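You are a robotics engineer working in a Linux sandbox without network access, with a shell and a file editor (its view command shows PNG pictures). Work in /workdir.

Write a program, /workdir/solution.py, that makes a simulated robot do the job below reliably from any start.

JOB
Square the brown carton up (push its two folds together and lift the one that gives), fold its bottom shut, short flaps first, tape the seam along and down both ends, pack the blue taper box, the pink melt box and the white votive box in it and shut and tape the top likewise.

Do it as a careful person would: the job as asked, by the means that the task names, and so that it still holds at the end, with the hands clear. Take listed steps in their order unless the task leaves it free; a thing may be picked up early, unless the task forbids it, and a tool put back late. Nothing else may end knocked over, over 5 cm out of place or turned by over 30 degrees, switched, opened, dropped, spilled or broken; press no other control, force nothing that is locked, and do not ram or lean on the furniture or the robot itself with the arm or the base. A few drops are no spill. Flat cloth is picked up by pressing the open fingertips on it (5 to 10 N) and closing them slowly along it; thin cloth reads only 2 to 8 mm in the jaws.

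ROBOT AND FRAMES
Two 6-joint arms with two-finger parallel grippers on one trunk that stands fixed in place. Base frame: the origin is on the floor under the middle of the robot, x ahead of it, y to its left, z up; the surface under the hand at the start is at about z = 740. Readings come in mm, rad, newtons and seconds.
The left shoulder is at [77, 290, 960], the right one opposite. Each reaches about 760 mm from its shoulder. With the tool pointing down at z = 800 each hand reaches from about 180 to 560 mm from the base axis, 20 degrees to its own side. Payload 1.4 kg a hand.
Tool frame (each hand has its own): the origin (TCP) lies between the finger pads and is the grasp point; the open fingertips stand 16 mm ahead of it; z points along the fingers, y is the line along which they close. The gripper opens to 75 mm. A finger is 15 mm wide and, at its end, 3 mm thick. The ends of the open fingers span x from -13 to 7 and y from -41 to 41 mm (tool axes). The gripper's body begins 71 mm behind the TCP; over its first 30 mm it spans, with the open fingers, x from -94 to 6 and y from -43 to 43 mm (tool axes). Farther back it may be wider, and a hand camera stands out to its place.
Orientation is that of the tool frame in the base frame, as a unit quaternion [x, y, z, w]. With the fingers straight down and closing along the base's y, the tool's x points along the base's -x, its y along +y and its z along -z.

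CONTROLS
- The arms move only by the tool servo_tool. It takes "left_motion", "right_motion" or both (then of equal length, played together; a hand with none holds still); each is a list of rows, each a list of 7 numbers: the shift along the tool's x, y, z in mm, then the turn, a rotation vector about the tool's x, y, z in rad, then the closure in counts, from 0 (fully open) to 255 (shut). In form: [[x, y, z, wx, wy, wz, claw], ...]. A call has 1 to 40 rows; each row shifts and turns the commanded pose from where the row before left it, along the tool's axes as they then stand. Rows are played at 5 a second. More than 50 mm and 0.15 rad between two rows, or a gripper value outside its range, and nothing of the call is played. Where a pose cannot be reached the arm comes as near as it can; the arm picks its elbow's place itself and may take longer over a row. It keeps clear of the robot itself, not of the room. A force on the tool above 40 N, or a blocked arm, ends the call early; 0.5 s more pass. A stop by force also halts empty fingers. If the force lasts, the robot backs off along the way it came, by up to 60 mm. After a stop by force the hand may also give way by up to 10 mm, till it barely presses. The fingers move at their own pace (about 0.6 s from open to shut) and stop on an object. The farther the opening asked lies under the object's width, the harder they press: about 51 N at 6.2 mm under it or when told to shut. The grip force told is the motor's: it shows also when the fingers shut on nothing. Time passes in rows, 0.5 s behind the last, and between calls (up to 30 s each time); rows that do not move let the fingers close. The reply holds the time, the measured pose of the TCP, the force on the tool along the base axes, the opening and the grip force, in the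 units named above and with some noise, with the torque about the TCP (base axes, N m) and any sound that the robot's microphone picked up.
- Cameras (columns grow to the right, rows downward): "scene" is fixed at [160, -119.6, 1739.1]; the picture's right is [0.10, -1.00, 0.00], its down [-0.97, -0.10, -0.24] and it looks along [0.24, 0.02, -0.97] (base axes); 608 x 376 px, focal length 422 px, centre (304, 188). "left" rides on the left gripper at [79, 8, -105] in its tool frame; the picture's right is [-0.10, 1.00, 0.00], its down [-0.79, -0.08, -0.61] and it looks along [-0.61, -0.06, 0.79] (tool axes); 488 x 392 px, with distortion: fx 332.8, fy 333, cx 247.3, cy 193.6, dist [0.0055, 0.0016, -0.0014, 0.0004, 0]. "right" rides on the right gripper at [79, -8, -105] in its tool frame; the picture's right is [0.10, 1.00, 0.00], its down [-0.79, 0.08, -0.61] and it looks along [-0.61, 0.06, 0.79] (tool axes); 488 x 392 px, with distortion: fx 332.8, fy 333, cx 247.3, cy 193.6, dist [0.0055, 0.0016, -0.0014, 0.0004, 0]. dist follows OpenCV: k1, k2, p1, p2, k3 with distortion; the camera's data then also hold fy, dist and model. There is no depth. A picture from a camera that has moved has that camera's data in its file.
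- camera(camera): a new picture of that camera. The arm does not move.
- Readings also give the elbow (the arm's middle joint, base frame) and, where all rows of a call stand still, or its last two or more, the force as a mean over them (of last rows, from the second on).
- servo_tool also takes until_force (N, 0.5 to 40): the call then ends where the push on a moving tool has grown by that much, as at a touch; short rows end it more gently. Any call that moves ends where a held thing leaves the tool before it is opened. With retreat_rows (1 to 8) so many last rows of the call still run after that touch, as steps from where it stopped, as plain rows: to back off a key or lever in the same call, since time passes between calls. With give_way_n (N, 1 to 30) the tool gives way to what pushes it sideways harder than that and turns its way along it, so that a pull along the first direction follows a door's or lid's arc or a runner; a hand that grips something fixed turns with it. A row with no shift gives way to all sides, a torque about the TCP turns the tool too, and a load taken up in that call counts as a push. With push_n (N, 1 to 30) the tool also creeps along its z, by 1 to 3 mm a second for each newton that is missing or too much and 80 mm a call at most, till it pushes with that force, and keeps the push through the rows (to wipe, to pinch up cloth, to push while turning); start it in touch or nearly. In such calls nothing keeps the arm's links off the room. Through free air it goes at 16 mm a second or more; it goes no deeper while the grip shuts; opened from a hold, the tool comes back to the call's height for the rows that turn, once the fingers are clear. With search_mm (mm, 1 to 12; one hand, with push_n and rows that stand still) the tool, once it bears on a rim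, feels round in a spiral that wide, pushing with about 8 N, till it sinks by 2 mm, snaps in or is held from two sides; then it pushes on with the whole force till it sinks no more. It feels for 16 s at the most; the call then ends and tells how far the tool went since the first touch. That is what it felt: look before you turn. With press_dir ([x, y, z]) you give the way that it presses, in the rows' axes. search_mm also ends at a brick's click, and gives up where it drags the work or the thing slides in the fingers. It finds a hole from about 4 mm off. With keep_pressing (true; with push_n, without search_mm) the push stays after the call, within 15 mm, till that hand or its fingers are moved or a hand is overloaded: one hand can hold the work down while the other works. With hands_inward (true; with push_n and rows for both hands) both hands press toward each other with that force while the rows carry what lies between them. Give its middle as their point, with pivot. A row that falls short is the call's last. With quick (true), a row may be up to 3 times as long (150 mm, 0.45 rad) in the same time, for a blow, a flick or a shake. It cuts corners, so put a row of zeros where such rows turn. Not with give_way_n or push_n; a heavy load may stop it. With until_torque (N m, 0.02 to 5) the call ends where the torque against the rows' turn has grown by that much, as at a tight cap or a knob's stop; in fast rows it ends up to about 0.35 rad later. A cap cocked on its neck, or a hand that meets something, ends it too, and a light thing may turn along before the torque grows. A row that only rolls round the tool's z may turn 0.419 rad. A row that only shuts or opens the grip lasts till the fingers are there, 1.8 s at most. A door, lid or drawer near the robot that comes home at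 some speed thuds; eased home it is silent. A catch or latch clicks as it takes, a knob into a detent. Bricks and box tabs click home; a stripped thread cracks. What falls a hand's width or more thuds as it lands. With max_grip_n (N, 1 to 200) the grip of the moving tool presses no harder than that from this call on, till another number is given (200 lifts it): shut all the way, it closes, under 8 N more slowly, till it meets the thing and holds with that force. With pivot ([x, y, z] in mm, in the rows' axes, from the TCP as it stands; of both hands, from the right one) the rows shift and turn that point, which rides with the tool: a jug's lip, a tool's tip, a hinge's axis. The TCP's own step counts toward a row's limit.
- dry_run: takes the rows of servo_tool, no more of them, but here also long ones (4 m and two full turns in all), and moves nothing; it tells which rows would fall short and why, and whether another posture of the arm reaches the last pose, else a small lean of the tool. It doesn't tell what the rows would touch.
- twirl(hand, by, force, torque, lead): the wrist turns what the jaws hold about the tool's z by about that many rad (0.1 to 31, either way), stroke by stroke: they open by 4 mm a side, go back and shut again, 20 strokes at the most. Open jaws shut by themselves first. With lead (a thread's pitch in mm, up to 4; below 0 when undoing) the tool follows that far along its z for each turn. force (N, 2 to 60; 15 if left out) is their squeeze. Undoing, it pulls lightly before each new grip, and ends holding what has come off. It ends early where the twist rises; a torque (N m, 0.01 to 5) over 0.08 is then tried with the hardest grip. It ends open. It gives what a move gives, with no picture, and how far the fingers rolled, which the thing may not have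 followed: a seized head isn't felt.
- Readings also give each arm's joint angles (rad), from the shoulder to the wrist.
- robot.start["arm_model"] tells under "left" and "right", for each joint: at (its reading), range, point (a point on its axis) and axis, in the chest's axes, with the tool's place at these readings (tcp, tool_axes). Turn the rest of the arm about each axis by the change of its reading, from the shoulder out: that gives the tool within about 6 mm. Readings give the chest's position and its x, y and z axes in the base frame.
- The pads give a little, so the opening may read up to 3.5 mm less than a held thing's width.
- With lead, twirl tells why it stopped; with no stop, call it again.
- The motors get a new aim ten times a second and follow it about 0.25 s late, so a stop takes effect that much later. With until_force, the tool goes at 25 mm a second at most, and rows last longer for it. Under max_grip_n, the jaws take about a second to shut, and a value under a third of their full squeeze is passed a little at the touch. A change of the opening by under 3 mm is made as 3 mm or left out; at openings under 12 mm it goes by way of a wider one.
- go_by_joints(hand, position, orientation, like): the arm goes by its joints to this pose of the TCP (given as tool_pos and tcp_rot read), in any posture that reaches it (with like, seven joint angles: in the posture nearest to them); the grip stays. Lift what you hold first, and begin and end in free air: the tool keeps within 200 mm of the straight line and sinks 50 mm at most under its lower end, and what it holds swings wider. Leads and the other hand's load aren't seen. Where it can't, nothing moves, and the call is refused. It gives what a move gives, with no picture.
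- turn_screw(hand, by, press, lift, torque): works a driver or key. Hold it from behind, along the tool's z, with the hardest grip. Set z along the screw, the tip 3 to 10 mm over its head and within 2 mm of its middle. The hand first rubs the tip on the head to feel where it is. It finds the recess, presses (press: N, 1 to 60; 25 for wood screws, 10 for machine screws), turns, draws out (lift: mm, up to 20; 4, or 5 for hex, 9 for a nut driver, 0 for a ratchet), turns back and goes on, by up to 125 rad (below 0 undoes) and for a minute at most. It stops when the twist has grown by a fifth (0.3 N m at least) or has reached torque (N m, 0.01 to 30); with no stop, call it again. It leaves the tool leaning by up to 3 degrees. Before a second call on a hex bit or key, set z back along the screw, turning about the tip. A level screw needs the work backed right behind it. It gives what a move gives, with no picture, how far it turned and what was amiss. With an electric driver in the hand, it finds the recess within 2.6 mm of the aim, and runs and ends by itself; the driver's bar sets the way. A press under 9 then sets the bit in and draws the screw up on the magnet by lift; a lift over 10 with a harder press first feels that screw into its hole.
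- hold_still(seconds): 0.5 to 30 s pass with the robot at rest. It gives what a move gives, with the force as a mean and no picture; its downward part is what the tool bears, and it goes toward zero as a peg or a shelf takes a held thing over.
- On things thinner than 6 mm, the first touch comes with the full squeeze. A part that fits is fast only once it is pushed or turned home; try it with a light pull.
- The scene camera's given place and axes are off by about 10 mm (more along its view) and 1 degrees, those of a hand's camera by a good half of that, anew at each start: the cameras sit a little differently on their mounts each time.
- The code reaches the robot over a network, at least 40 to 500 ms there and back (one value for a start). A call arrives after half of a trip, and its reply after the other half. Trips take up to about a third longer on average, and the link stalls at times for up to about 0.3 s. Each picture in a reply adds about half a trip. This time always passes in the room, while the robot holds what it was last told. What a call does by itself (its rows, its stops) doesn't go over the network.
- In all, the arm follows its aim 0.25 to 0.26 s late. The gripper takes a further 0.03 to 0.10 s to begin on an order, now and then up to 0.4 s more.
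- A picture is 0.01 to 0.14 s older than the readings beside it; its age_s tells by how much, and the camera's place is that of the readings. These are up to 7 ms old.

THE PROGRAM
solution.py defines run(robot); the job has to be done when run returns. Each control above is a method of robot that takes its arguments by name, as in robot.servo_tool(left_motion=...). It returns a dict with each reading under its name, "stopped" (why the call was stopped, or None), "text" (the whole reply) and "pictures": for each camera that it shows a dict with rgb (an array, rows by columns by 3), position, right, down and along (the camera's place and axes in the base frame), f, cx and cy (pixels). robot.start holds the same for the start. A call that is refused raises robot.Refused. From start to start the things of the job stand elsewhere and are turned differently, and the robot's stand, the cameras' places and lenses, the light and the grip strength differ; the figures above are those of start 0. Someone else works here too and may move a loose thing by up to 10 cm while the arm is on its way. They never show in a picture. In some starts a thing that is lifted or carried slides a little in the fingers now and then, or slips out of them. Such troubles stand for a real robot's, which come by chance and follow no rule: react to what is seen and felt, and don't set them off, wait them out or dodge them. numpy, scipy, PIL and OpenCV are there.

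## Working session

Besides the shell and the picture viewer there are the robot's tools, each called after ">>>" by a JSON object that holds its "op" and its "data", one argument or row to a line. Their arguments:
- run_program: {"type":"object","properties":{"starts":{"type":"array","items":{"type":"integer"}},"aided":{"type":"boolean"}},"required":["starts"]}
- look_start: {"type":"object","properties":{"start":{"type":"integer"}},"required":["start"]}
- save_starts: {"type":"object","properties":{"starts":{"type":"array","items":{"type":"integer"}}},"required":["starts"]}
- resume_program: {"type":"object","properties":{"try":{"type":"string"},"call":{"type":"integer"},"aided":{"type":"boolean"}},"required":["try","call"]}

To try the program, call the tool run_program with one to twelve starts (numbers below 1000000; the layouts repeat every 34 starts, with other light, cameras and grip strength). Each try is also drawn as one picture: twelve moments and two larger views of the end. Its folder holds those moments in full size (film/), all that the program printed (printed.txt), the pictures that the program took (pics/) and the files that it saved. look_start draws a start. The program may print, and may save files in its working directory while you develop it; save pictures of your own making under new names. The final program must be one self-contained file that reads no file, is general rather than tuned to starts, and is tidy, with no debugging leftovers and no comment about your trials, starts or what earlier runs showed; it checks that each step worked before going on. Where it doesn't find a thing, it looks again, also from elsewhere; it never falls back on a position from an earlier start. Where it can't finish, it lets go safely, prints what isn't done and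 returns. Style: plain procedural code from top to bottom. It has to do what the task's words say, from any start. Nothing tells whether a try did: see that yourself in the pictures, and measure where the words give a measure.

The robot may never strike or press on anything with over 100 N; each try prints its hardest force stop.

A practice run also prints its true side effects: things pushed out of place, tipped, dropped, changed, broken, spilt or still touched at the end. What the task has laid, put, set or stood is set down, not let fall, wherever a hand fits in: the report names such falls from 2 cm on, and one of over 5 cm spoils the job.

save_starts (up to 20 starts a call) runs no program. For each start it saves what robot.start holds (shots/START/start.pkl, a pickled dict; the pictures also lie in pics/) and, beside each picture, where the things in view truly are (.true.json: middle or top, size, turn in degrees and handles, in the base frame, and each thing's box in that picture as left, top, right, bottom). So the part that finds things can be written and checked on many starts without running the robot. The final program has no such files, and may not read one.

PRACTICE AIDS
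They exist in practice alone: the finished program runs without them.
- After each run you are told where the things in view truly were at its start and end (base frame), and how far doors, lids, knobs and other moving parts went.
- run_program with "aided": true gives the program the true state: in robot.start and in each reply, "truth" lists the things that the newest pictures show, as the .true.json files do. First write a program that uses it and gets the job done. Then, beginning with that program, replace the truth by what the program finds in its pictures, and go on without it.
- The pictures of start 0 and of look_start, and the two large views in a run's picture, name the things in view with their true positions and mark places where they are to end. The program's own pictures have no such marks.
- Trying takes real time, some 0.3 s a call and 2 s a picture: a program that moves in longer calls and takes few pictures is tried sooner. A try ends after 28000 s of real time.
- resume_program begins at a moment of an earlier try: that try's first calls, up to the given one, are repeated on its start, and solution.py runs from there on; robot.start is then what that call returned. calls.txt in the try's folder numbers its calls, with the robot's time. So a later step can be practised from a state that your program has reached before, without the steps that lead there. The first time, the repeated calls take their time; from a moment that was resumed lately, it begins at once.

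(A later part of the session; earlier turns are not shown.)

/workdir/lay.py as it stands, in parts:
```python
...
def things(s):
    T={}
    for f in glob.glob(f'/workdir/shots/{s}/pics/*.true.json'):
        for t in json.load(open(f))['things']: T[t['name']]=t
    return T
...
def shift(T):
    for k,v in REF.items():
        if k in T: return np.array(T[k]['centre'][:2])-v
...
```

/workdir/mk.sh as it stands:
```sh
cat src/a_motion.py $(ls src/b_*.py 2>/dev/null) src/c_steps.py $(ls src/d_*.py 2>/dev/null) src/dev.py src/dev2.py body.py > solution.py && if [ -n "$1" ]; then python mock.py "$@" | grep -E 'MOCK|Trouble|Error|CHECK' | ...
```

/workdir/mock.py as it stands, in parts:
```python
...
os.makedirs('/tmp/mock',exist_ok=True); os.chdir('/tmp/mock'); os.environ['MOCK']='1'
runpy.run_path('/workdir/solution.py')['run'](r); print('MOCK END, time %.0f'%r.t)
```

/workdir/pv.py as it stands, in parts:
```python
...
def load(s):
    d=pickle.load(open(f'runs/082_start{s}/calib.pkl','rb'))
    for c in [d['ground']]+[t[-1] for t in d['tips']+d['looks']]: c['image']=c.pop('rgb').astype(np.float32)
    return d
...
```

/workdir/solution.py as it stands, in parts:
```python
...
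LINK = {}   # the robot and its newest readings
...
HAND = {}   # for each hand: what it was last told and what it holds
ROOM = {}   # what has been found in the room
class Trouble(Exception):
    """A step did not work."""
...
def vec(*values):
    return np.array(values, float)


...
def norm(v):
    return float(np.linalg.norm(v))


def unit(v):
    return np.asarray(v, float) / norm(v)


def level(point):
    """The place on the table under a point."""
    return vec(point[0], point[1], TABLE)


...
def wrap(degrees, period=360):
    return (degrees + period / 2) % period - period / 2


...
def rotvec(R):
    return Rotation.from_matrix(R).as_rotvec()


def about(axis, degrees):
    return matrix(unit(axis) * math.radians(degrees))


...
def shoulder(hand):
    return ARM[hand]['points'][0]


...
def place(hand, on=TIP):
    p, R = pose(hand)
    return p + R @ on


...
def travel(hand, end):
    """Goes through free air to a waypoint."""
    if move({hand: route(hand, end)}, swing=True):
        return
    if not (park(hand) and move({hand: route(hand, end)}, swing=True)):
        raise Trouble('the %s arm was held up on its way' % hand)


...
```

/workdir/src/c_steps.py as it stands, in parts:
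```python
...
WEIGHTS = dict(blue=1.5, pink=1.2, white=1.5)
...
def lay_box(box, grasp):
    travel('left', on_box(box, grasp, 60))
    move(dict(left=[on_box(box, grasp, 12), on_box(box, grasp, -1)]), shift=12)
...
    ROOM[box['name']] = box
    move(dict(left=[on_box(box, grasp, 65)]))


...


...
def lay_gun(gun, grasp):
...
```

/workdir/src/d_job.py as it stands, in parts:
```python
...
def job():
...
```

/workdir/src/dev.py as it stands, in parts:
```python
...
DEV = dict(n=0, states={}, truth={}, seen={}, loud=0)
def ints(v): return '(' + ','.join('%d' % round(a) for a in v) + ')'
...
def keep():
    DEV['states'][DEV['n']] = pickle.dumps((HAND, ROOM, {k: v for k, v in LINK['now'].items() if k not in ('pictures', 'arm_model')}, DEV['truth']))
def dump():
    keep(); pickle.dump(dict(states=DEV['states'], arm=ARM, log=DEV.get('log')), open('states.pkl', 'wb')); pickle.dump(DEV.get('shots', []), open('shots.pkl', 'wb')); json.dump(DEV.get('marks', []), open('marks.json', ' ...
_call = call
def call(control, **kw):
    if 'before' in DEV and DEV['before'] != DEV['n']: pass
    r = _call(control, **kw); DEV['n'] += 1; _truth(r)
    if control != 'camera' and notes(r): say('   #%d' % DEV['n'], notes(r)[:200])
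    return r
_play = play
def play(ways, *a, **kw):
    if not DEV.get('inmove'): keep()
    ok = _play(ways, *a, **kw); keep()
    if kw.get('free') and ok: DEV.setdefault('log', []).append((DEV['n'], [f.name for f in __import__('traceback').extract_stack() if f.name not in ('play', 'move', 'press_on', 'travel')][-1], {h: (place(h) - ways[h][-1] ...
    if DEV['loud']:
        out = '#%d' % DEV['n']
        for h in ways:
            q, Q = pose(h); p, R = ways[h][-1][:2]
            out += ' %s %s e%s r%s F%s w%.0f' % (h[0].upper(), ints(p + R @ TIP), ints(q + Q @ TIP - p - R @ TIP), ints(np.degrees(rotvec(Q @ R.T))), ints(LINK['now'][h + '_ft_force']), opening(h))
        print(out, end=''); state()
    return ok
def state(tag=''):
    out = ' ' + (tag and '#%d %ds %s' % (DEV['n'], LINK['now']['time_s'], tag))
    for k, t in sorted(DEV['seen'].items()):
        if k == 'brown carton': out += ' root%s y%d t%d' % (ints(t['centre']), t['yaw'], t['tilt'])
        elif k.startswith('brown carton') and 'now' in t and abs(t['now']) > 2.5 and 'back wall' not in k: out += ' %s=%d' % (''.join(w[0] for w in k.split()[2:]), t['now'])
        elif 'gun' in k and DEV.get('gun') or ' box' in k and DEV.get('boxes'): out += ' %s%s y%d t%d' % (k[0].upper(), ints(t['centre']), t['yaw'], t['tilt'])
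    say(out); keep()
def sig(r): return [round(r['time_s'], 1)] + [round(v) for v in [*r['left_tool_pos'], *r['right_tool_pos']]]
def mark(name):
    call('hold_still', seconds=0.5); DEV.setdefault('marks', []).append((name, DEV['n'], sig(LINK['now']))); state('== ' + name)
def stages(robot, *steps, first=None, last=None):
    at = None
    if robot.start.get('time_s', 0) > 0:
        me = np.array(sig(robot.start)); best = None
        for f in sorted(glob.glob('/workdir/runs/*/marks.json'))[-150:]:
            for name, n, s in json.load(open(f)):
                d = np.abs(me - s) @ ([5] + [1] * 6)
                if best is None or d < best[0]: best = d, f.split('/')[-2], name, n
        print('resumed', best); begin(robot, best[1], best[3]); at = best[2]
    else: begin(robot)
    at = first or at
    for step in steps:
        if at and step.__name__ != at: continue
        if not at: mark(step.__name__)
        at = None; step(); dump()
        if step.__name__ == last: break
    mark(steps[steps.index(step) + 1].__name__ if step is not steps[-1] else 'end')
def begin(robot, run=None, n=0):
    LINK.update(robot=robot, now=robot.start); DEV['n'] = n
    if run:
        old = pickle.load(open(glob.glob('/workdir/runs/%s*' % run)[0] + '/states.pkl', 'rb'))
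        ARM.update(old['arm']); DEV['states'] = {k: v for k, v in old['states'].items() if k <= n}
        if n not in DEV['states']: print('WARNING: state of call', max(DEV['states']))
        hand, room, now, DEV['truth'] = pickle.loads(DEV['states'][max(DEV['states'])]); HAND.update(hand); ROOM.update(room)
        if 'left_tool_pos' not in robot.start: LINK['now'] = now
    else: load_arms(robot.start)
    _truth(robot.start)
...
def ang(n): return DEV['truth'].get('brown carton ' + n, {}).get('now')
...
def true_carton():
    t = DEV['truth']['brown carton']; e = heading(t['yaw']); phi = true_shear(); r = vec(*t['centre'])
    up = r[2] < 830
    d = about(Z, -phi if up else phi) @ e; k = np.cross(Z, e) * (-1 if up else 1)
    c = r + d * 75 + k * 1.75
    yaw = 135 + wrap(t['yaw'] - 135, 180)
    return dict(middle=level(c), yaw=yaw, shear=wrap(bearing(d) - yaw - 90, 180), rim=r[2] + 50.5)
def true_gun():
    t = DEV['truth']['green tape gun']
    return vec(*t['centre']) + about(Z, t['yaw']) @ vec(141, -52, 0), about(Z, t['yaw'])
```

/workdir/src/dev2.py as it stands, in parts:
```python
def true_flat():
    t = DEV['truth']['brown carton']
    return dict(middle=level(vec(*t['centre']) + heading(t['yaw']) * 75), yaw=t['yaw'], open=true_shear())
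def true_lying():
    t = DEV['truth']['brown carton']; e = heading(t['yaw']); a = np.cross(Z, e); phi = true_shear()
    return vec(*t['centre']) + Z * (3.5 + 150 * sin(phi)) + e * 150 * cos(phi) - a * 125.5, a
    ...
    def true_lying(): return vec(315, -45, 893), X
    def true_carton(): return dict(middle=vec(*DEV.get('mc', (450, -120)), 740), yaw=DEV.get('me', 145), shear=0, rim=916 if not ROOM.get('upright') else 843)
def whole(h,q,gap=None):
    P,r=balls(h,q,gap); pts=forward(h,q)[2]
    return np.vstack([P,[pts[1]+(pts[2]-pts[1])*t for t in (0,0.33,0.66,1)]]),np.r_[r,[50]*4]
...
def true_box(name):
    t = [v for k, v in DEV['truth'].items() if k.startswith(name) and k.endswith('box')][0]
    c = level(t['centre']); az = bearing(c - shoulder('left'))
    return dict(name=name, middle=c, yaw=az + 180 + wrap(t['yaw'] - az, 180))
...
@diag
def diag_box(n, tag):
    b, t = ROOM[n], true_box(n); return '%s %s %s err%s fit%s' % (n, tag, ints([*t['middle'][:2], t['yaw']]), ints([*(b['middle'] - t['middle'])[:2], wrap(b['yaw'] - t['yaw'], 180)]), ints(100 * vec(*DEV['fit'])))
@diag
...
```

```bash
        if abs(grip('left', 0, 25) - width) < 6:
            (p, R), along = pose('left'), heading(seen['yaw'])
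            inside = [(*(R.T @ (seen['middle'] + along * share * (length / 2 - 22) + Z * height / 2 - p)), 32) for share in (-1, 0, 1)]
            HAND['left'].update(load=(Z * WEIGHTS[name], np.array(inside[1][:3])), held=inside)
            tip = place('left') - seen['middle']
            taken = tip @ along, tip[2], math.degrees(math.asin(R[:, 2] @ along))
            ROOM['carried'] = seen, taken
            move(dict(left=[on_box(seen, taken, 70)]), shift=15)
            return taken
        let_go('left', 75)
        lift_off('left', 70)
    raise Trouble('the %s box could not be picked up' % name)


def release(box):
    check(opening('left') > SIZES[box['name']][1] - 8, 'the %s box slipped out of the fingers' % box['name'])
    let_go('left', SIZES[box['name']][1] + 12)


def lay_box(box, grasp):
    travel('left', on_box(box, grasp, 60))
    move(dict(left=[on_box(box, grasp, 12), on_box(box, grasp, -1)]), shift=12)
    release(box)
    ROOM[box['name']] = box
    move(dict(left=[on_box(box, grasp, 65)]))


def lower_box(box, grasp, rim, slide):
    """Lowers the held box into the carton and slides it from there to its place."""
    start = dict(box, middle=box['middle'] - slide)
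    clear = rim + FLAP + 20 - box['middle'][2]
    travel('left', on_box(start, grasp, clear))
    for up in np.linspace(clear, 6, 4)[1:]:
        move(dict(left=[on_box(start, grasp, up)]), shift=12)
        check((place('left') - start['middle'])[2] < grasp[1] + up + 15, 'the %s box caught on something' % box['name'])
    move(dict(left=[on_box(box, grasp, 5), on_box(box, grasp, -1)]), shift=8)
    release(box)
    move(dict(left=[on_box(box, grasp, up) for up in np.linspace(0, clear, 5)[1:]]), shift=15, rest=0)


# ---------------------------------------------------------------- the tape gun
# Its frame: origin in the roller, x along the handle toward the roller, y toward the roll of tape.

HUB = vec(-109, 62, -29)                                                      # on the table under the roll's middle
GUN = ((-280, 35, 22), (-109, 62, 60), (-50, 20, 32), (0, 0, 28))             # balls that fill it
TO_SHIFT = vec(-205, 35, 0), frame(-Z, -X)                                    # grasps: the tool's place and axes
TO_TAPE = vec(-210, 35, 6), frame(X * sin(20) - Z * cos(20), X)


def on_gun(gun, grasp, back=0, up=0, gap=None):
    axes = about(Z, gun['yaw'])
    R = axes @ grasp[1]
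    return way(gun['middle'] + axes @ (grasp[0] - HUB) - R[:, 2] * back + Z * up, R, gap=gap, on=TCP)


def take_gun(gun, grasp, rise):
    travel('right', on_gun(gun, grasp, 85, gap=60))
    move(dict(right=[on_gun(gun, grasp)]))
    check(abs(grip('right', 0) - 21.5) < 5, "the tape gun's handle was missed")
    inside = [(*(grasp[1].T @ (vec(x, y, 0) - grasp[0])), r) for x, y, r in GUN]
    HAND['right'].update(load=(Z * 4, np.array(inside[1][:3])), held=inside)
    play(dict(right=[on_gun(gun, grasp, up=rise)]))


def lay_gun(gun, grasp):
    move(dict(right=[on_gun(gun, grasp, up=15)]))
    HAND['right'].update(load=None, held=[])
    play(dict(right=[on_gun(gun, grasp)]), shift=6)
    let_go('right', 60)
    ROOM['gun'] = gun
    move(dict(right=[on_gun(gun, grasp, 90)]))


def steady(carton):
    """Moves the left hand from the seam onto the far long flap, where it holds the carton down."""
    along, across = sides(carton)
    point, R = place('left'), pose('left')[1]
    move(dict(left=[way(point, R), way(point + Z * 25 + along * 10, R, gap=0)]), shift=10)
    point = top_of(carton) + Z * BOARD / 2 + along * 45 - across * 58
    R = nearest('left', point, frame(-0.45 * along + 0.5 * across - 0.7 * Z, along))
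    move(dict(left=[way(point + Z * 25, R), way(point + Z * 6, R)]))
    play(dict(left=[way(point, R, -Z * 4)]))
    adopt('left', [Z])
    play(dict(left=[way(point, R, -Z * force) for force in (9, 14, 18)]))


def tape_seam(carton):
    """Rolls tape up the far end, along the seam and down the near end, and cuts it. True if it ran in one piece."""
    along = sides(carton)[0]
    top = top_of(carton) + Z * BOARD / 2
    roller, deck = TO_TAPE[1].T @ -TO_TAPE[0], 12.5
    wall = LENGTH / 2 + BOARD + deck

    def at(ahead, up, slope, push=0.0, press=0.0):
        nose = -(along * cos(slope) + Z * sin(slope))
        R = frame(np.cross(nose, Z * cos(slope) - along * sin(slope)), nose) @ TO_TAPE[1]
        return way(top + along * ahead + Z * up, R, along * push - Z * press, on=roller)

    def roll(*stations):
        LINK['heard'] = ''
        for station in stations:
            adopt('right', [along, Z], roller)
            play(dict(right=[at(*station)]), shift=6, turn=0.05)
        return LINK['heard']

    def fly(*stations):
        move(dict(right=[at(*station) for station in stations]), shift=8)

    def reached(direction):
        return (place('right', roller) - top) @ direction

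    travel('right', at(-wall - 20, 45, 84))
    fly((-wall - 30, 10, 86), (-wall - 30, -55, 86))
    roll((-wall, -55, 86, 1), (-wall, -55, 86, 3.5))
    shift = along * (reached(along) + wall - 2)
    top = top + shift
    roll((-wall, -55, 86, 4.5), (-wall, -35, 86, 4.5, -1))
    legs = [roll((-wall, -18, 84, 4.5, -1))]
    for up in range(-8, 35, 7):
        if reached(along) < -wall + 10:
            legs[0] += roll((-wall, up, 80, 4, -1))
    landing = max(reached(along), -92)
    fly((reached(along), reached(Z) + 6, 78), (landing, deck + 8, 77))
    legs.append(roll((landing, deck, 76, 0, 2), (landing, deck, 76, 0, 4)))
    top = top + Z * (reached(Z) - deck)
    legs[1] += roll((landing, deck, 76, 0, 5), (-62, deck, 78, 1, 5), (-40, deck, 78, 1, 5))
    steady(carton)
    for ahead, slope in ((-15, 75), (15, 68), (45, 55), (65, 45), (78, 38)):
        legs[1] += roll((ahead, deck, slope, 0, 5))
        top = top + Z * (reached(Z) - deck + 2) * 0.7
    top = top - shift * 0.35
    for ahead in (86, 93, 99, 105):
        if reached(along) < 93:
            legs[1] += roll((ahead, deck, 36, 0, 5))
    roll((96, deck + 3, 36))
    fly((96, deck + 6, 36), (wall + 12, deck + 4, 34), (wall + 12, -13, 34))
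    legs.append(roll((wall, -13, 34, -1.5), (wall, -13, 34, -3.5)))
    top = top + along * (reached(along) - wall + 2)
    legs[2] += roll((wall, -13, 34, -4.5), (wall, -32, 34, -4.5, 1))
    roll((wall, -54, 34, -4.5, 1), (wall, -54, 48, -3), (wall + 20, -54, 50))
    fly((wall + 20, 50, 50))
    move(dict(right=[at(wall + 45, 50, 50), at(wall + 45, 150, 50)]), shift=15)
    lift_off('left', 60)
    return all('rip' in heard and 'snap' not in heard for heard in legs)
EOF
cat > src/d_job.py <<'EOF'


# ---------------------------------------------------------------- looking

FLAPS = 'near end', 'far end', 'near side', 'far side'


def seek_flat():
    return seek('carton', find_flat, 'right', ((420, -150), (500, -300), (500, 0)))


def seek_lying():
    flat = ROOM['flat']
    ROOM['flat'] = flat = seek('carton', partial(find_lying, flat=flat), 'right', [flat['middle']])
    ROOM['blocks'] = [(flat['middle'] + Y * 75, Y, (140, 130), TABLE + 160)] if flat['open'] > 50 else []
    return flat


def expect(**changes):
    """Notes how the standing carton ought to be by now, and keeps the arms' ways clear of it."""
    ROOM['carton'] = carton = dict(ROOM.get('carton', {}), **changes)
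    ROOM['blocks'] = [(carton['middle'], heading(carton['yaw']), (118, 88), carton['rim'] + 5 + FLAP * cos(min(carton['bends'])))]
    return carton


def expect_bent(name, angle):
    expect(bends=[angle if flap == name else bend for flap, bend in zip(FLAPS, ROOM['carton']['bends'])])


def seek_standing():
    carton = ROOM['carton']
    return expect(**seek('carton', partial(find_standing, carton=carton), 'right', [carton['middle']]))


def seek_box(name):
    spots = (ROOM.get(name, dict(middle=(400, 150)))['middle'], (380, 380), (600, 100), (400, -100))
    return seek(name + ' box', partial(find_box, name=name), 'left', spots)


def seek_gun():
    spots = (ROOM.get('gun', dict(middle=(450, -450)))['middle'], (450, -200), (400, -650))
    ROOM['gun'] = seek('tape gun', find_gun, 'right', spots)
    return ROOM['gun']


def station(x, y):
    """A place for the standing carton, far enough from the table's edge."""
    return vec(max(x, ROOM['front'] + 112), y, TABLE)


def bring(middle, yaw, near=45, aligned=12):
    """Looks at the open carton, and moves it if it does not stand about as wanted."""
    for _ in range(4):
        carton = seek_standing()
        if norm(carton['middle'] - middle) < near and abs(wrap(carton['yaw'] - yaw)) < aligned:
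            return carton
        carry(carton, middle, yaw)
        expect(middle=middle, yaw=yaw)
    raise Trouble('the carton could not be moved')


# ---------------------------------------------------------------- the steps of the job

def get_bearings():
    flat = seek_flat()
    park()
    cameras = [shoot('scene')]
    for hand in HANDS:
        for q in viewpoints(hand, flat['middle'], 6):
            travel(hand, (*forward(hand, q)[:2], claw(0)))
            cameras.append(shoot(hand))
        park(hand)
    check(norm(seek_flat()['middle'] - flat['middle']) < 5, 'the carton was moved meanwhile')
    calibrate(cameras, (*flat['middle'][:2], flat['yaw'], flat['open']))


def survey():
    ROOM['flat'] = flat = seek_flat()
    solids = lying_shape(*flat['middle'][:2], flat['yaw'], flat['open'])
    for name in SIZES:
        ROOM[name] = seek_box(name)
        solids += box_shape(name, *ROOM[name]['middle'][:2], ROOM[name]['yaw'])
    right = seek_gun()['middle'][1] + 55
    park()
    ROOM['front'], ROOM['left'] = measure_table(shoot('scene'), solids)
    ROOM['spot'] = vec(max(460, ROOM['front'] + 170), max(-135, right + 290), TABLE)
    end, ROOM['row'] = ROOM['spot'][1] + 285 + sum(size[0] + 25 for size in SIZES.values()), []
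    for name in sorted(SIZES, key=lambda name: norm(ROOM[name]['middle'] - shoulder('left'))):
        middle = vec(ROOM['front'] + 66, end - SIZES[name][0] / 2, TABLE)
        end -= SIZES[name][0] + 25
        ROOM['row'].append(dict(name=name, middle=middle, yaw=90 if middle[1] < shoulder('left')[1] else 270))


def put_aside(number):
    """Lays a box in the row along the table's front edge, out of the carton's way."""
    box = ROOM['row'][number]
    lay_box(box, take_box(box['name']))


def open_carton():
    flat = seek_lying()
    if flat['open'] < 17 and (norm(flat['middle'] - ROOM['spot']) > 25 or abs(flat['yaw'] + 93) > 7):
        drag_flat(flat, ROOM['spot'], -93)
        ROOM['flat'] = dict(flat, middle=ROOM['spot'], yaw=-93)
        flat = seek_lying()
        check(norm(flat['middle'] - ROOM['spot']) < 35 and abs(flat['yaw'] + 93) < 10, 'the carton did not follow the fingers')
    if flat['open'] < 72:
        square_up(flat)
        check(seek_lying()['open'] > 72, 'the carton did not stay open')


def stand_carton():
    stand_up(seek_lying(), station(420, -85), 125)
    expect(middle=station(420, -85), yaw=125, shear=0, give=10, rim=TABLE + DEPTH + FLAP, bends=[0, 0, 0, 0])
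    seek_standing()


def fold_short(name):
    fold_flap('right', bring(station(420, -85), 125), name)
    expect_bent(name, 60)


def crease_short(name):
    crease_flap(bring(station(420, -85), 125, 60, 16), name)
    expect_bent(name, 85)
    expect(give=3)


def fold_long(name):
    standing = ROOM['carton']['bends'][2:] == [0, 0]
    fold_flap('left', bring(station(435, -100), 143, 22, 6) if standing else seek_standing(), name)
    expect_bent(name, 40)


def shift_gun(goal):
    gun = seek_gun()
    if norm(gun['middle'] - goal['middle']) > 20 or abs(wrap(gun['yaw'] - goal['yaw'])) > 10:
        travel('right', on_gun(gun, TO_SHIFT, 150, gap=60))
        gun = find_gun(shoot('right'), gun['middle'], 110) or gun
        take_gun(gun, TO_SHIFT, 22)
        ROOM.setdefault('gun home', gun)
        play(dict(right=[on_gun(goal, TO_SHIFT, up=22)]))
        lay_gun(goal, TO_SHIFT)
        gun = seek_gun()
        check(norm(gun['middle'] - goal['middle']) < 25 and abs(wrap(gun['yaw'] - goal['yaw'])) < 12, 'the tape gun is not in its place')


def ready_gun():
    """Turns the tape gun so that the right hand can take it the way it needs it."""
    shift_gun(dict(middle=vec(max(425, ROOM['front'] + 90), -415, TABLE), yaw=68))


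def return_gun():
    shift_gun(ROOM['gun home'])


def put_gun_down():
    travel('right', on_gun(ROOM['gun'], TO_TAPE, up=70))
    lay_gun(ROOM['gun'], TO_TAPE)


def tape():
    ready_gun()
    carton = seek_standing()
    take_gun(ROOM['gun'], TO_TAPE, 90)
    ROOM['carried'] = None
    hold_shut(carton)
    expect(bends=[90] * 4, give=1)
    whole = tape_seam(carton)
    park('left')
    put_gun_down()
    check(whole, 'the tape did not run in one piece')


def turn_upright():
    carton = seek_standing()
    align(carton, station(425, -50), 180)
    expect(middle=station(425, -50), yaw=180)
    carton = seek_standing()
    check(abs(carton['yaw'] - 180) < 9 and abs(carton['middle'][1] + 50) < 35, 'the carton could not be turned')
    for hand in HANDS:
        travel(hand, nip(carton['middle'] + Z * 135, carton['yaw'], 25, 0, 0, 45)[hand][0])
    turn_over(carton)
    expect(rim=TABLE + DEPTH + 2, bends=[0, 0, 0, 0])
    seek_standing()


def pack(name):
    """The blue box lies lengthwise on the bottom, the others across it and away from the near end."""
    carton = bring(station(415, -25), 230, 25, 8)
    along = -sides(carton)[0]
    yaw, floor = bearing(along), carton['middle'] + Z * 2 * BOARD
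    if name == 'blue':
        lower_box(dict(name=name, middle=floor + Z * 10, yaw=yaw), take_box(name, 15, 15, 11), carton['rim'], 0 * along)
    else:
        ahead, slide = dict(pink=(-40, 0), white=(2, -23))[name]
        box = dict(name=name, middle=floor + along * ahead + Z * SIZES['blue'][2], yaw=yaw + 90)
        lower_box(box, take_box(name, 30, 4), carton['rim'], along * slide)


def turn_to_close():
    if ROOM['carton']['yaw'] > 180:
        expect(yaw=ROOM['carton']['yaw'] - 180)
    bring(station(420, -85), 125)


def make_room():
    shove_contents(bring(station(420, -85), 125, 60, 16))


def back_off():
    """Gets both hands clear after something went wrong, and lays down what they carry."""
    for hand in reversed(HANDS):
        if HAND[hand]['load'] is None or opening(hand) < 15:
            let_go(hand, min(opening(hand) + 18 * (opening(hand) > 1), 75))
        if place(hand)[2] < TABLE + 260:
            with suppress(Trouble):
                lift_off(hand, 110)
    if HAND['left']['load'] is not None:
        lay_box(*ROOM['carried'])
    if HAND['right']['load'] is not None:
        park('left')
        put_gun_down()
    park()


def job():
    """The steps of the job, each with its name and with how often it may be tried."""
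    def closing(part, between):
        return [('fold the near short %s flap' % part, 3, partial(fold_short, 'near end')),
                ('crease that flap', 3, partial(crease_short, 'near end')),
                *between,
                ('fold the far short %s flap' % part, 3, partial(fold_short, 'far end')),
                ('crease that flap', 3, partial(crease_short, 'far end')),
                ('fold the far long %s flap' % part, 3, partial(fold_long, 'far side')),
                ('fold the near long %s flap' % part, 3, partial(fold_long, 'near side')),
                ('tape the %s' % part, 4, tape)]

    return [('calibrate the arms and cameras', 3, get_bearings),
            ('find the things', 2, survey),
            *[('put a box aside', 3, partial(put_aside, number)) for number in range(len(SIZES))],
            ('square the carton up', 10, open_carton),
            ('stand the carton up', 3, stand_carton),
            *closing('bottom', []),
            ('turn the carton over', 4, turn_upright),
            *[('pack the %s box' % name, 4, partial(pack, name)) for name in SIZES],
            ('turn the carton round', 3, turn_to_close),
            *closing('top', [('make room for the far flap', 3, make_room)]),
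            ('put the tape gun back', 3, return_gun),
            ('get the hands clear', 2, park)]


def attempt(step, tries):
    """Does a step, backing off and beginning anew when it goes wrong. Gives the last trouble, if it never worked."""
    for _ in range(tries):
        try:
            step()
            return None
        except (Trouble, LINK['robot'].Refused) as trouble:
            last = trouble
        for _ in range(2):
            with suppress(Trouble, LINK['robot'].Refused):
                back_off()
                break
    return last


def run(robot):
    LINK.update(robot=robot, now=robot.start, heard='')
    load_arms(robot.start)
    to_do = job()
    for index, (name, tries, step) in enumerate(to_do):
        trouble = attempt(step, tries)
        if trouble:
            if 'gun home' in ROOM:
                attempt(return_gun, 2)
            print('Could not %s: %s.' % (name, trouble))
            print('Not done: %s.' % '; '.join(name for name, _, _ in to_do[index:]))
            return
    print('The carton is packed and taped shut.')
EOF
sed -i 's/^TIP = vec(-3, 0, 16)  /TCP = np.zeros(3)                                         # the grasp point, tool frame\nTIP = vec(-3, 0, 16)  /; s/0 \* TIP/TCP/' src/a_motion.py; grep -n "TCP" src/a_motion.py
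```

```text
104:TCP = np.zeros(3)                                         # the grasp point, tool frame
187:        start = best_posture(hand, p, R, TCP, (3, 3, 3), 2) if roll is None else facing(hand, p, roll)
```

```bash
cd /workdir; python - <<'EOF'
def rep(a,b):
    global s
    assert s.count(a)==1,(s.count(a),a); s=s.replace(a,b)
s=open('src/c_steps.py').read()
rep("""            HAND['left'].update(load=(Z * WEIGHTS[name], np.array(inside[1][:3])), held=inside)
            tip = place('left') - seen['middle']
            taken = tip @ along, tip[2], math.degrees(math.asin(R[:, 2] @ along))
            ROOM['carried'] = seen, taken
""","""            tip = place('left') - seen['middle']
            taken = tip @ along, tip[2], math.degrees(math.asin(R[:, 2] @ along))
            HAND['left'].update(load=(Z * WEIGHTS[name], np.array(inside[1][:3])), held=inside, taken=(seen, taken))
""")
rep("held=inside)\n    play(dict(right=[on_gun(gun, grasp, up=rise)]))","held=inside, taken=(gun, grasp))\n    play(dict(right=[on_gun(gun, grasp, up=rise)]))")
open('src/c_steps.py','w').write(s)
s=open('src/d_job.py').read()
rep("""    travel('right', on_gun(ROOM['gun'], TO_TAPE, up=70))
    lay_gun(ROOM['gun'], TO_TAPE)
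""","""    travel('right', on_gun(*HAND['right']['taken'], up=70))
    lay_gun(*HAND['right']['taken'])
""")
rep("    ROOM['carried'] = None\n","")
rep("lay_box(*ROOM['carried'])","lay_box(*HAND['left']['taken'])")
open('src/d_job.py','w').write(s)

s=open('src/dev.py').read()
a=s.index("def stages("); b=s.index("def begin(")
s=s[:a]+'''def stages(robot, first=None, last=99, skip=(), after=None):
    at = None
    if robot.start.get('time_s', 0) > 0:
        me = np.array(sig(robot.start)); best = None
        for f in sorted(glob.glob('/workdir/runs/*/marks.json'))[-200:]:
            for name, n, s in json.load(open(f)):
                d = np.abs(me - s) @ ([5] + [1] * 6)
                if best is None or d <= best[0]: best = d, f.split('/')[-2], name, n
        say('resumed', best); begin(robot, best[1], best[3]); at = best[2]
    else: begin(robot)
    at = first if first is not None else at
    for index, (name, tries, step) in enumerate(job()):
        if at is not None and index < at or index in skip: continue
        if at is None: mark(index, name)
        at = None
        def logged():
            try: step()
            except (Trouble, robot.Refused) as e:
                say('!! #%d' % DEV['n'], name, ':', str(e)[:110], [f.name + ':%d' % f.lineno for f in __import__('traceback').extract_tb(e.__traceback__) if f.name not in ('logged', 'check', 'play', 'servo', 'press_on', 'move')][-2:]); raise
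        trouble = attempt(logged, min(tries, DEV.get('tries', 99))); dump()
        if trouble: return say('GAVE UP', index, name)
        if after: after(index, name)
        if index == last: break
    mark(index + 1, 'end')
'''+s[b:]
rep('''def mark(name):
    call('hold_still', seconds=0.5); DEV.setdefault('marks', []).append((name, DEV['n'], sig(LINK['now']))); state('== ' + name)''','''def mark(index, name):
    call('hold_still', seconds=0.5); DEV.setdefault('marks', []).append((index, DEV['n'], sig(LINK['now']))); state('== %d %s' % (index, name))''')
rep("LINK.update(robot=robot, now=robot.start);","LINK.update(robot=robot, now=robot.start, heard='');")
rep("    ok = _play(ways, *a, **kw); keep()\n    if kw.get('free') and ok:","    try: ok = _play(ways, *a, **kw)\n    finally: keep()\n    if kw.get('free'):")
rep("""    DEV['states'][DEV['n']] = pickle""","""    DEV.setdefault('where', {}).setdefault(DEV['n'], [f.name for f in __import__('traceback').extract_stack() if f.name not in ('keep', 'play', 'move', 'press_on', 'state')][-2:])
    DEV['states'][DEV['n']] = pickle""")
rep("log=DEV.get('log'))","log=DEV.get('log'), where=DEV.get('where'))")
a=s.index("def true_gun():"); b=s.index("def true_flat")
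s=s[:a]+'''def true_gun():
    t = DEV['truth']['green tape gun']
    return dict(middle=level(vec(*t['centre']) + about(Z, t['yaw']) @ vec(32, 10, 0)), yaw=t['yaw'])
'''+s[b:]
a=s.index("def true_lying():"); b=s.index("def whole(")
s=s[:a]+s[b:]
open('src/dev.py','w').write(s)

s=open('src/dev2.py').read()
s=s[:s.index("@diag\ndef diag_box")]+'''@diag
def diag_box(b):
    n = b['name']; t = true_box(n); return '%s %s %s err%s fit%s' % (n, DEV['shots'][-1]['name'], ints([*t['middle'][:2], t['yaw']]), ints([*(b['middle'] - t['middle'])[:2], wrap(b['yaw'] - t['yaw'], 180)]), ints(100 * vec(*DEV['fit'])))
@diag
def diag_flat(b):
    t = true_flat(); return 'flat %s err%s fit%s' % (ints([*t['middle'][:2], t['yaw'], t['open']]), ints([*(b['middle'] - t['middle'])[:2], b['yaw'] - t['yaw'], b['open'] - t['open']]), ints(100 * vec(*DEV['fit'])))
@diag
def diag_gun(b):
    t = true_gun(); return 'gun %s %s err%s fit%s' % (DEV['shots'][-1]['name'], ints([*t['middle'][:2], t['yaw']]), ints([*(about(Z, -t['yaw']) @ (b['middle'] - t['middle']))[:2], wrap(b['yaw'] - t['yaw'])]), ints(100 * vec(*DEV['fit'])))
@diag
def diag_carton(b):
    t = true_carton(); up = b['rim'] < 900
    return 'carton %s err%s fit%s bends%s true%s' % (ints([*t['middle'][:2], t['yaw'], t['shear'], t['rim']]), ints([*(b['middle'] - t['middle'])[:2], wrap(b['yaw'] - t['yaw'], 180), b['shear'] - t['shear']]), ints(100 * vec(*DEV['fit'])), ints(DEV['at'][4:]), ints([ang('%s %s flap' % (k, 'top' if up else 'bottom')) or 0 for k in ('left', 'right', 'front', 'back')]))
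def watched(find, report):
    def g(*a, **k):
        found = find(*a, **k)
        if found: report(found)
        else: say('#%d' % DEV['n'], find.__name__, 'NOT FOUND', DEV['shots'][-1]['name'], DEV.get('fit'))
        return found
    return g
find_box, find_lying, find_gun, find_standing = watched(find_box, diag_box), watched(find_lying, diag_flat), watched(find_gun, diag_gun), watched(find_standing, diag_carton)
_locate = locate
def locate(*a, **k):
    DEV['at'], fit = _locate(*a, **k); DEV['fit'] = fit[:2]; return DEV['at'], fit
if os.environ.get('MOCK'):
    def shoot(name): return None
    def get_bearings(): pass
    def find_flat(c): return true_flat()
    def find_lying(c, flat): return flat
    def find_box(c, name, *a): return ROOM.get(name) or true_box(name)
    def find_gun(c, *a): return ROOM.get('gun') or dict(middle=vec(453, -480, 740) + DEV['d'], yaw=6)
    def find_standing(c, carton): return carton
    def measure_table(*a): return 200 + DEV['d'][0], 259 + DEV['d'][1]
    def check(good, why):
        if not good and 'reach' in why: raise Trouble(why)
    _grip, _hook, _square = grip, hook_box, square_up
    def grip(hand, gap, force=200): _grip(hand, gap, force); return 48 if hand == 'left' else 21.5
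    def opening(hand): return 30
    def hook_box(b): _hook(b); ROOM[b['name']] = dict(b, middle=b['middle'] + unit(level(shoulder('left')) - b['middle']) * 80)
    def square_up(f): _square(f); ROOM['flat'] = dict(f, open=85)
    _nearest = nearest
    def nearest(hand, point, R, *a, **k):
        Q = _nearest(hand, point, R, *a, **k); off = np.degrees(norm(rotvec(Q @ R.T))); by = [f.name for f in __import__('traceback').extract_stack() if f.name not in ('nearest', 'at', 'hold', 'on_box', 'nip', 'touch') and f.name[0] != '<'][-1]
        DEV.setdefault('off', {})[by] = max(off, DEV.setdefault('off', {}).get(by, 0)); return Q
    def say(*a, **k):
        t = ' '.join(map(str, a))
        if '==' in t: print('MOCK', t.split('root')[0], {k: int(v) for k, v in DEV.pop('off', {}).items() if v > 4})
        elif '!!' in t or 'GAVE' in t: print('MOCK', t)
'''
open('src/dev2.py','w').write(s)
s=open('src/b_vision3.py').read()
import re
s=re.sub(r"    DEV\[.*\n","",s); open('src/b_vision3.py','w').write(s)
s=open('src/b_vision2.py').read()
s=re.sub(r"    DEV\[.*\n","",s); open('src/b_vision2.py','w').write(s)
s=open('mock.py').read()
s=s.replace("runpy.run_path('/workdir/solution.py')['run'](r)","G=runpy.run_path('/workdir/solution.py'); G['DEV']['d']=np.r_[lay.shift(lay.things(int(sys.argv[1]))),0] if len(sys.argv)<3 else np.zeros(3); G['run'](r)")
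open('mock.py','w').write(s)
EOF
cat > body.py <<'EOF'
def body(robot):
    stages(robot)
EOF
T=80 sh mk.sh 12
```

```text
call:200 <- call:1663 <- anchor:258 <- load_arms:122 <- begin:1713 <- stages:1697 <- body:1807 <- run:1717 KeyError('heard')
MOCK END, time 0Traceback (most recent call last):
  File "<stdin>", line 60, in <module>
ValueError: substring not found
```

```bash
cd /workdir; ls; wc -l src/*; cat mk.sh; cat body.py
```

```text
body.py
body_calib.py
body_full.py
body_main.py
body_pack.py
body_turn.py
cam.py
fr.py
kin.py
lay.py
lib0.py
lib1.py
mk.sh
mock.py
mocklib.py
mont.py
off.py
old
pics
pr.sh
pv.py
runs
shots
show.py
solution.py
src
start0
t10.py
t11.py
t12.py
t13.py
t14.py
t15.py
t16.py
t17.py
t17b.py
t18.py
t19.py
t20.py
t21.py
t22.py
t23.py
t24.py
t25.py
t26.py
t27.py
t28.py
t29.py
t30.py
t31.py
t32.py
t33.py
t34.py
t35.py
t36.py
t37.py
t4.py
t5.py
t6.py
t7.py
t8.py
t9.py
tr.py
trf.py
tv.py
view
  479 src/a_motion.py
  214 src/b_vision.py
  111 src/b_vision2.py
   68 src/b_vision3.py
  492 src/c_steps.py
  279 src/d_job.py
   91 src/dev.py
   71 src/dev2.py
 1805 total
cat src/a_motion.py $(ls src/b_*.py 2>/dev/null) src/c_steps.py $(ls src/d_*.py 2>/dev/null) src/dev.py src/dev2.py body.py > solution.py && if [ -n "$1" ]; then python mock.py "$@" | grep -E 'MOCK|Trouble|Error|CHECK' | cut -c1-220 | tail -${T:-24}; fi
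def body(robot):
    stages(robot)
```

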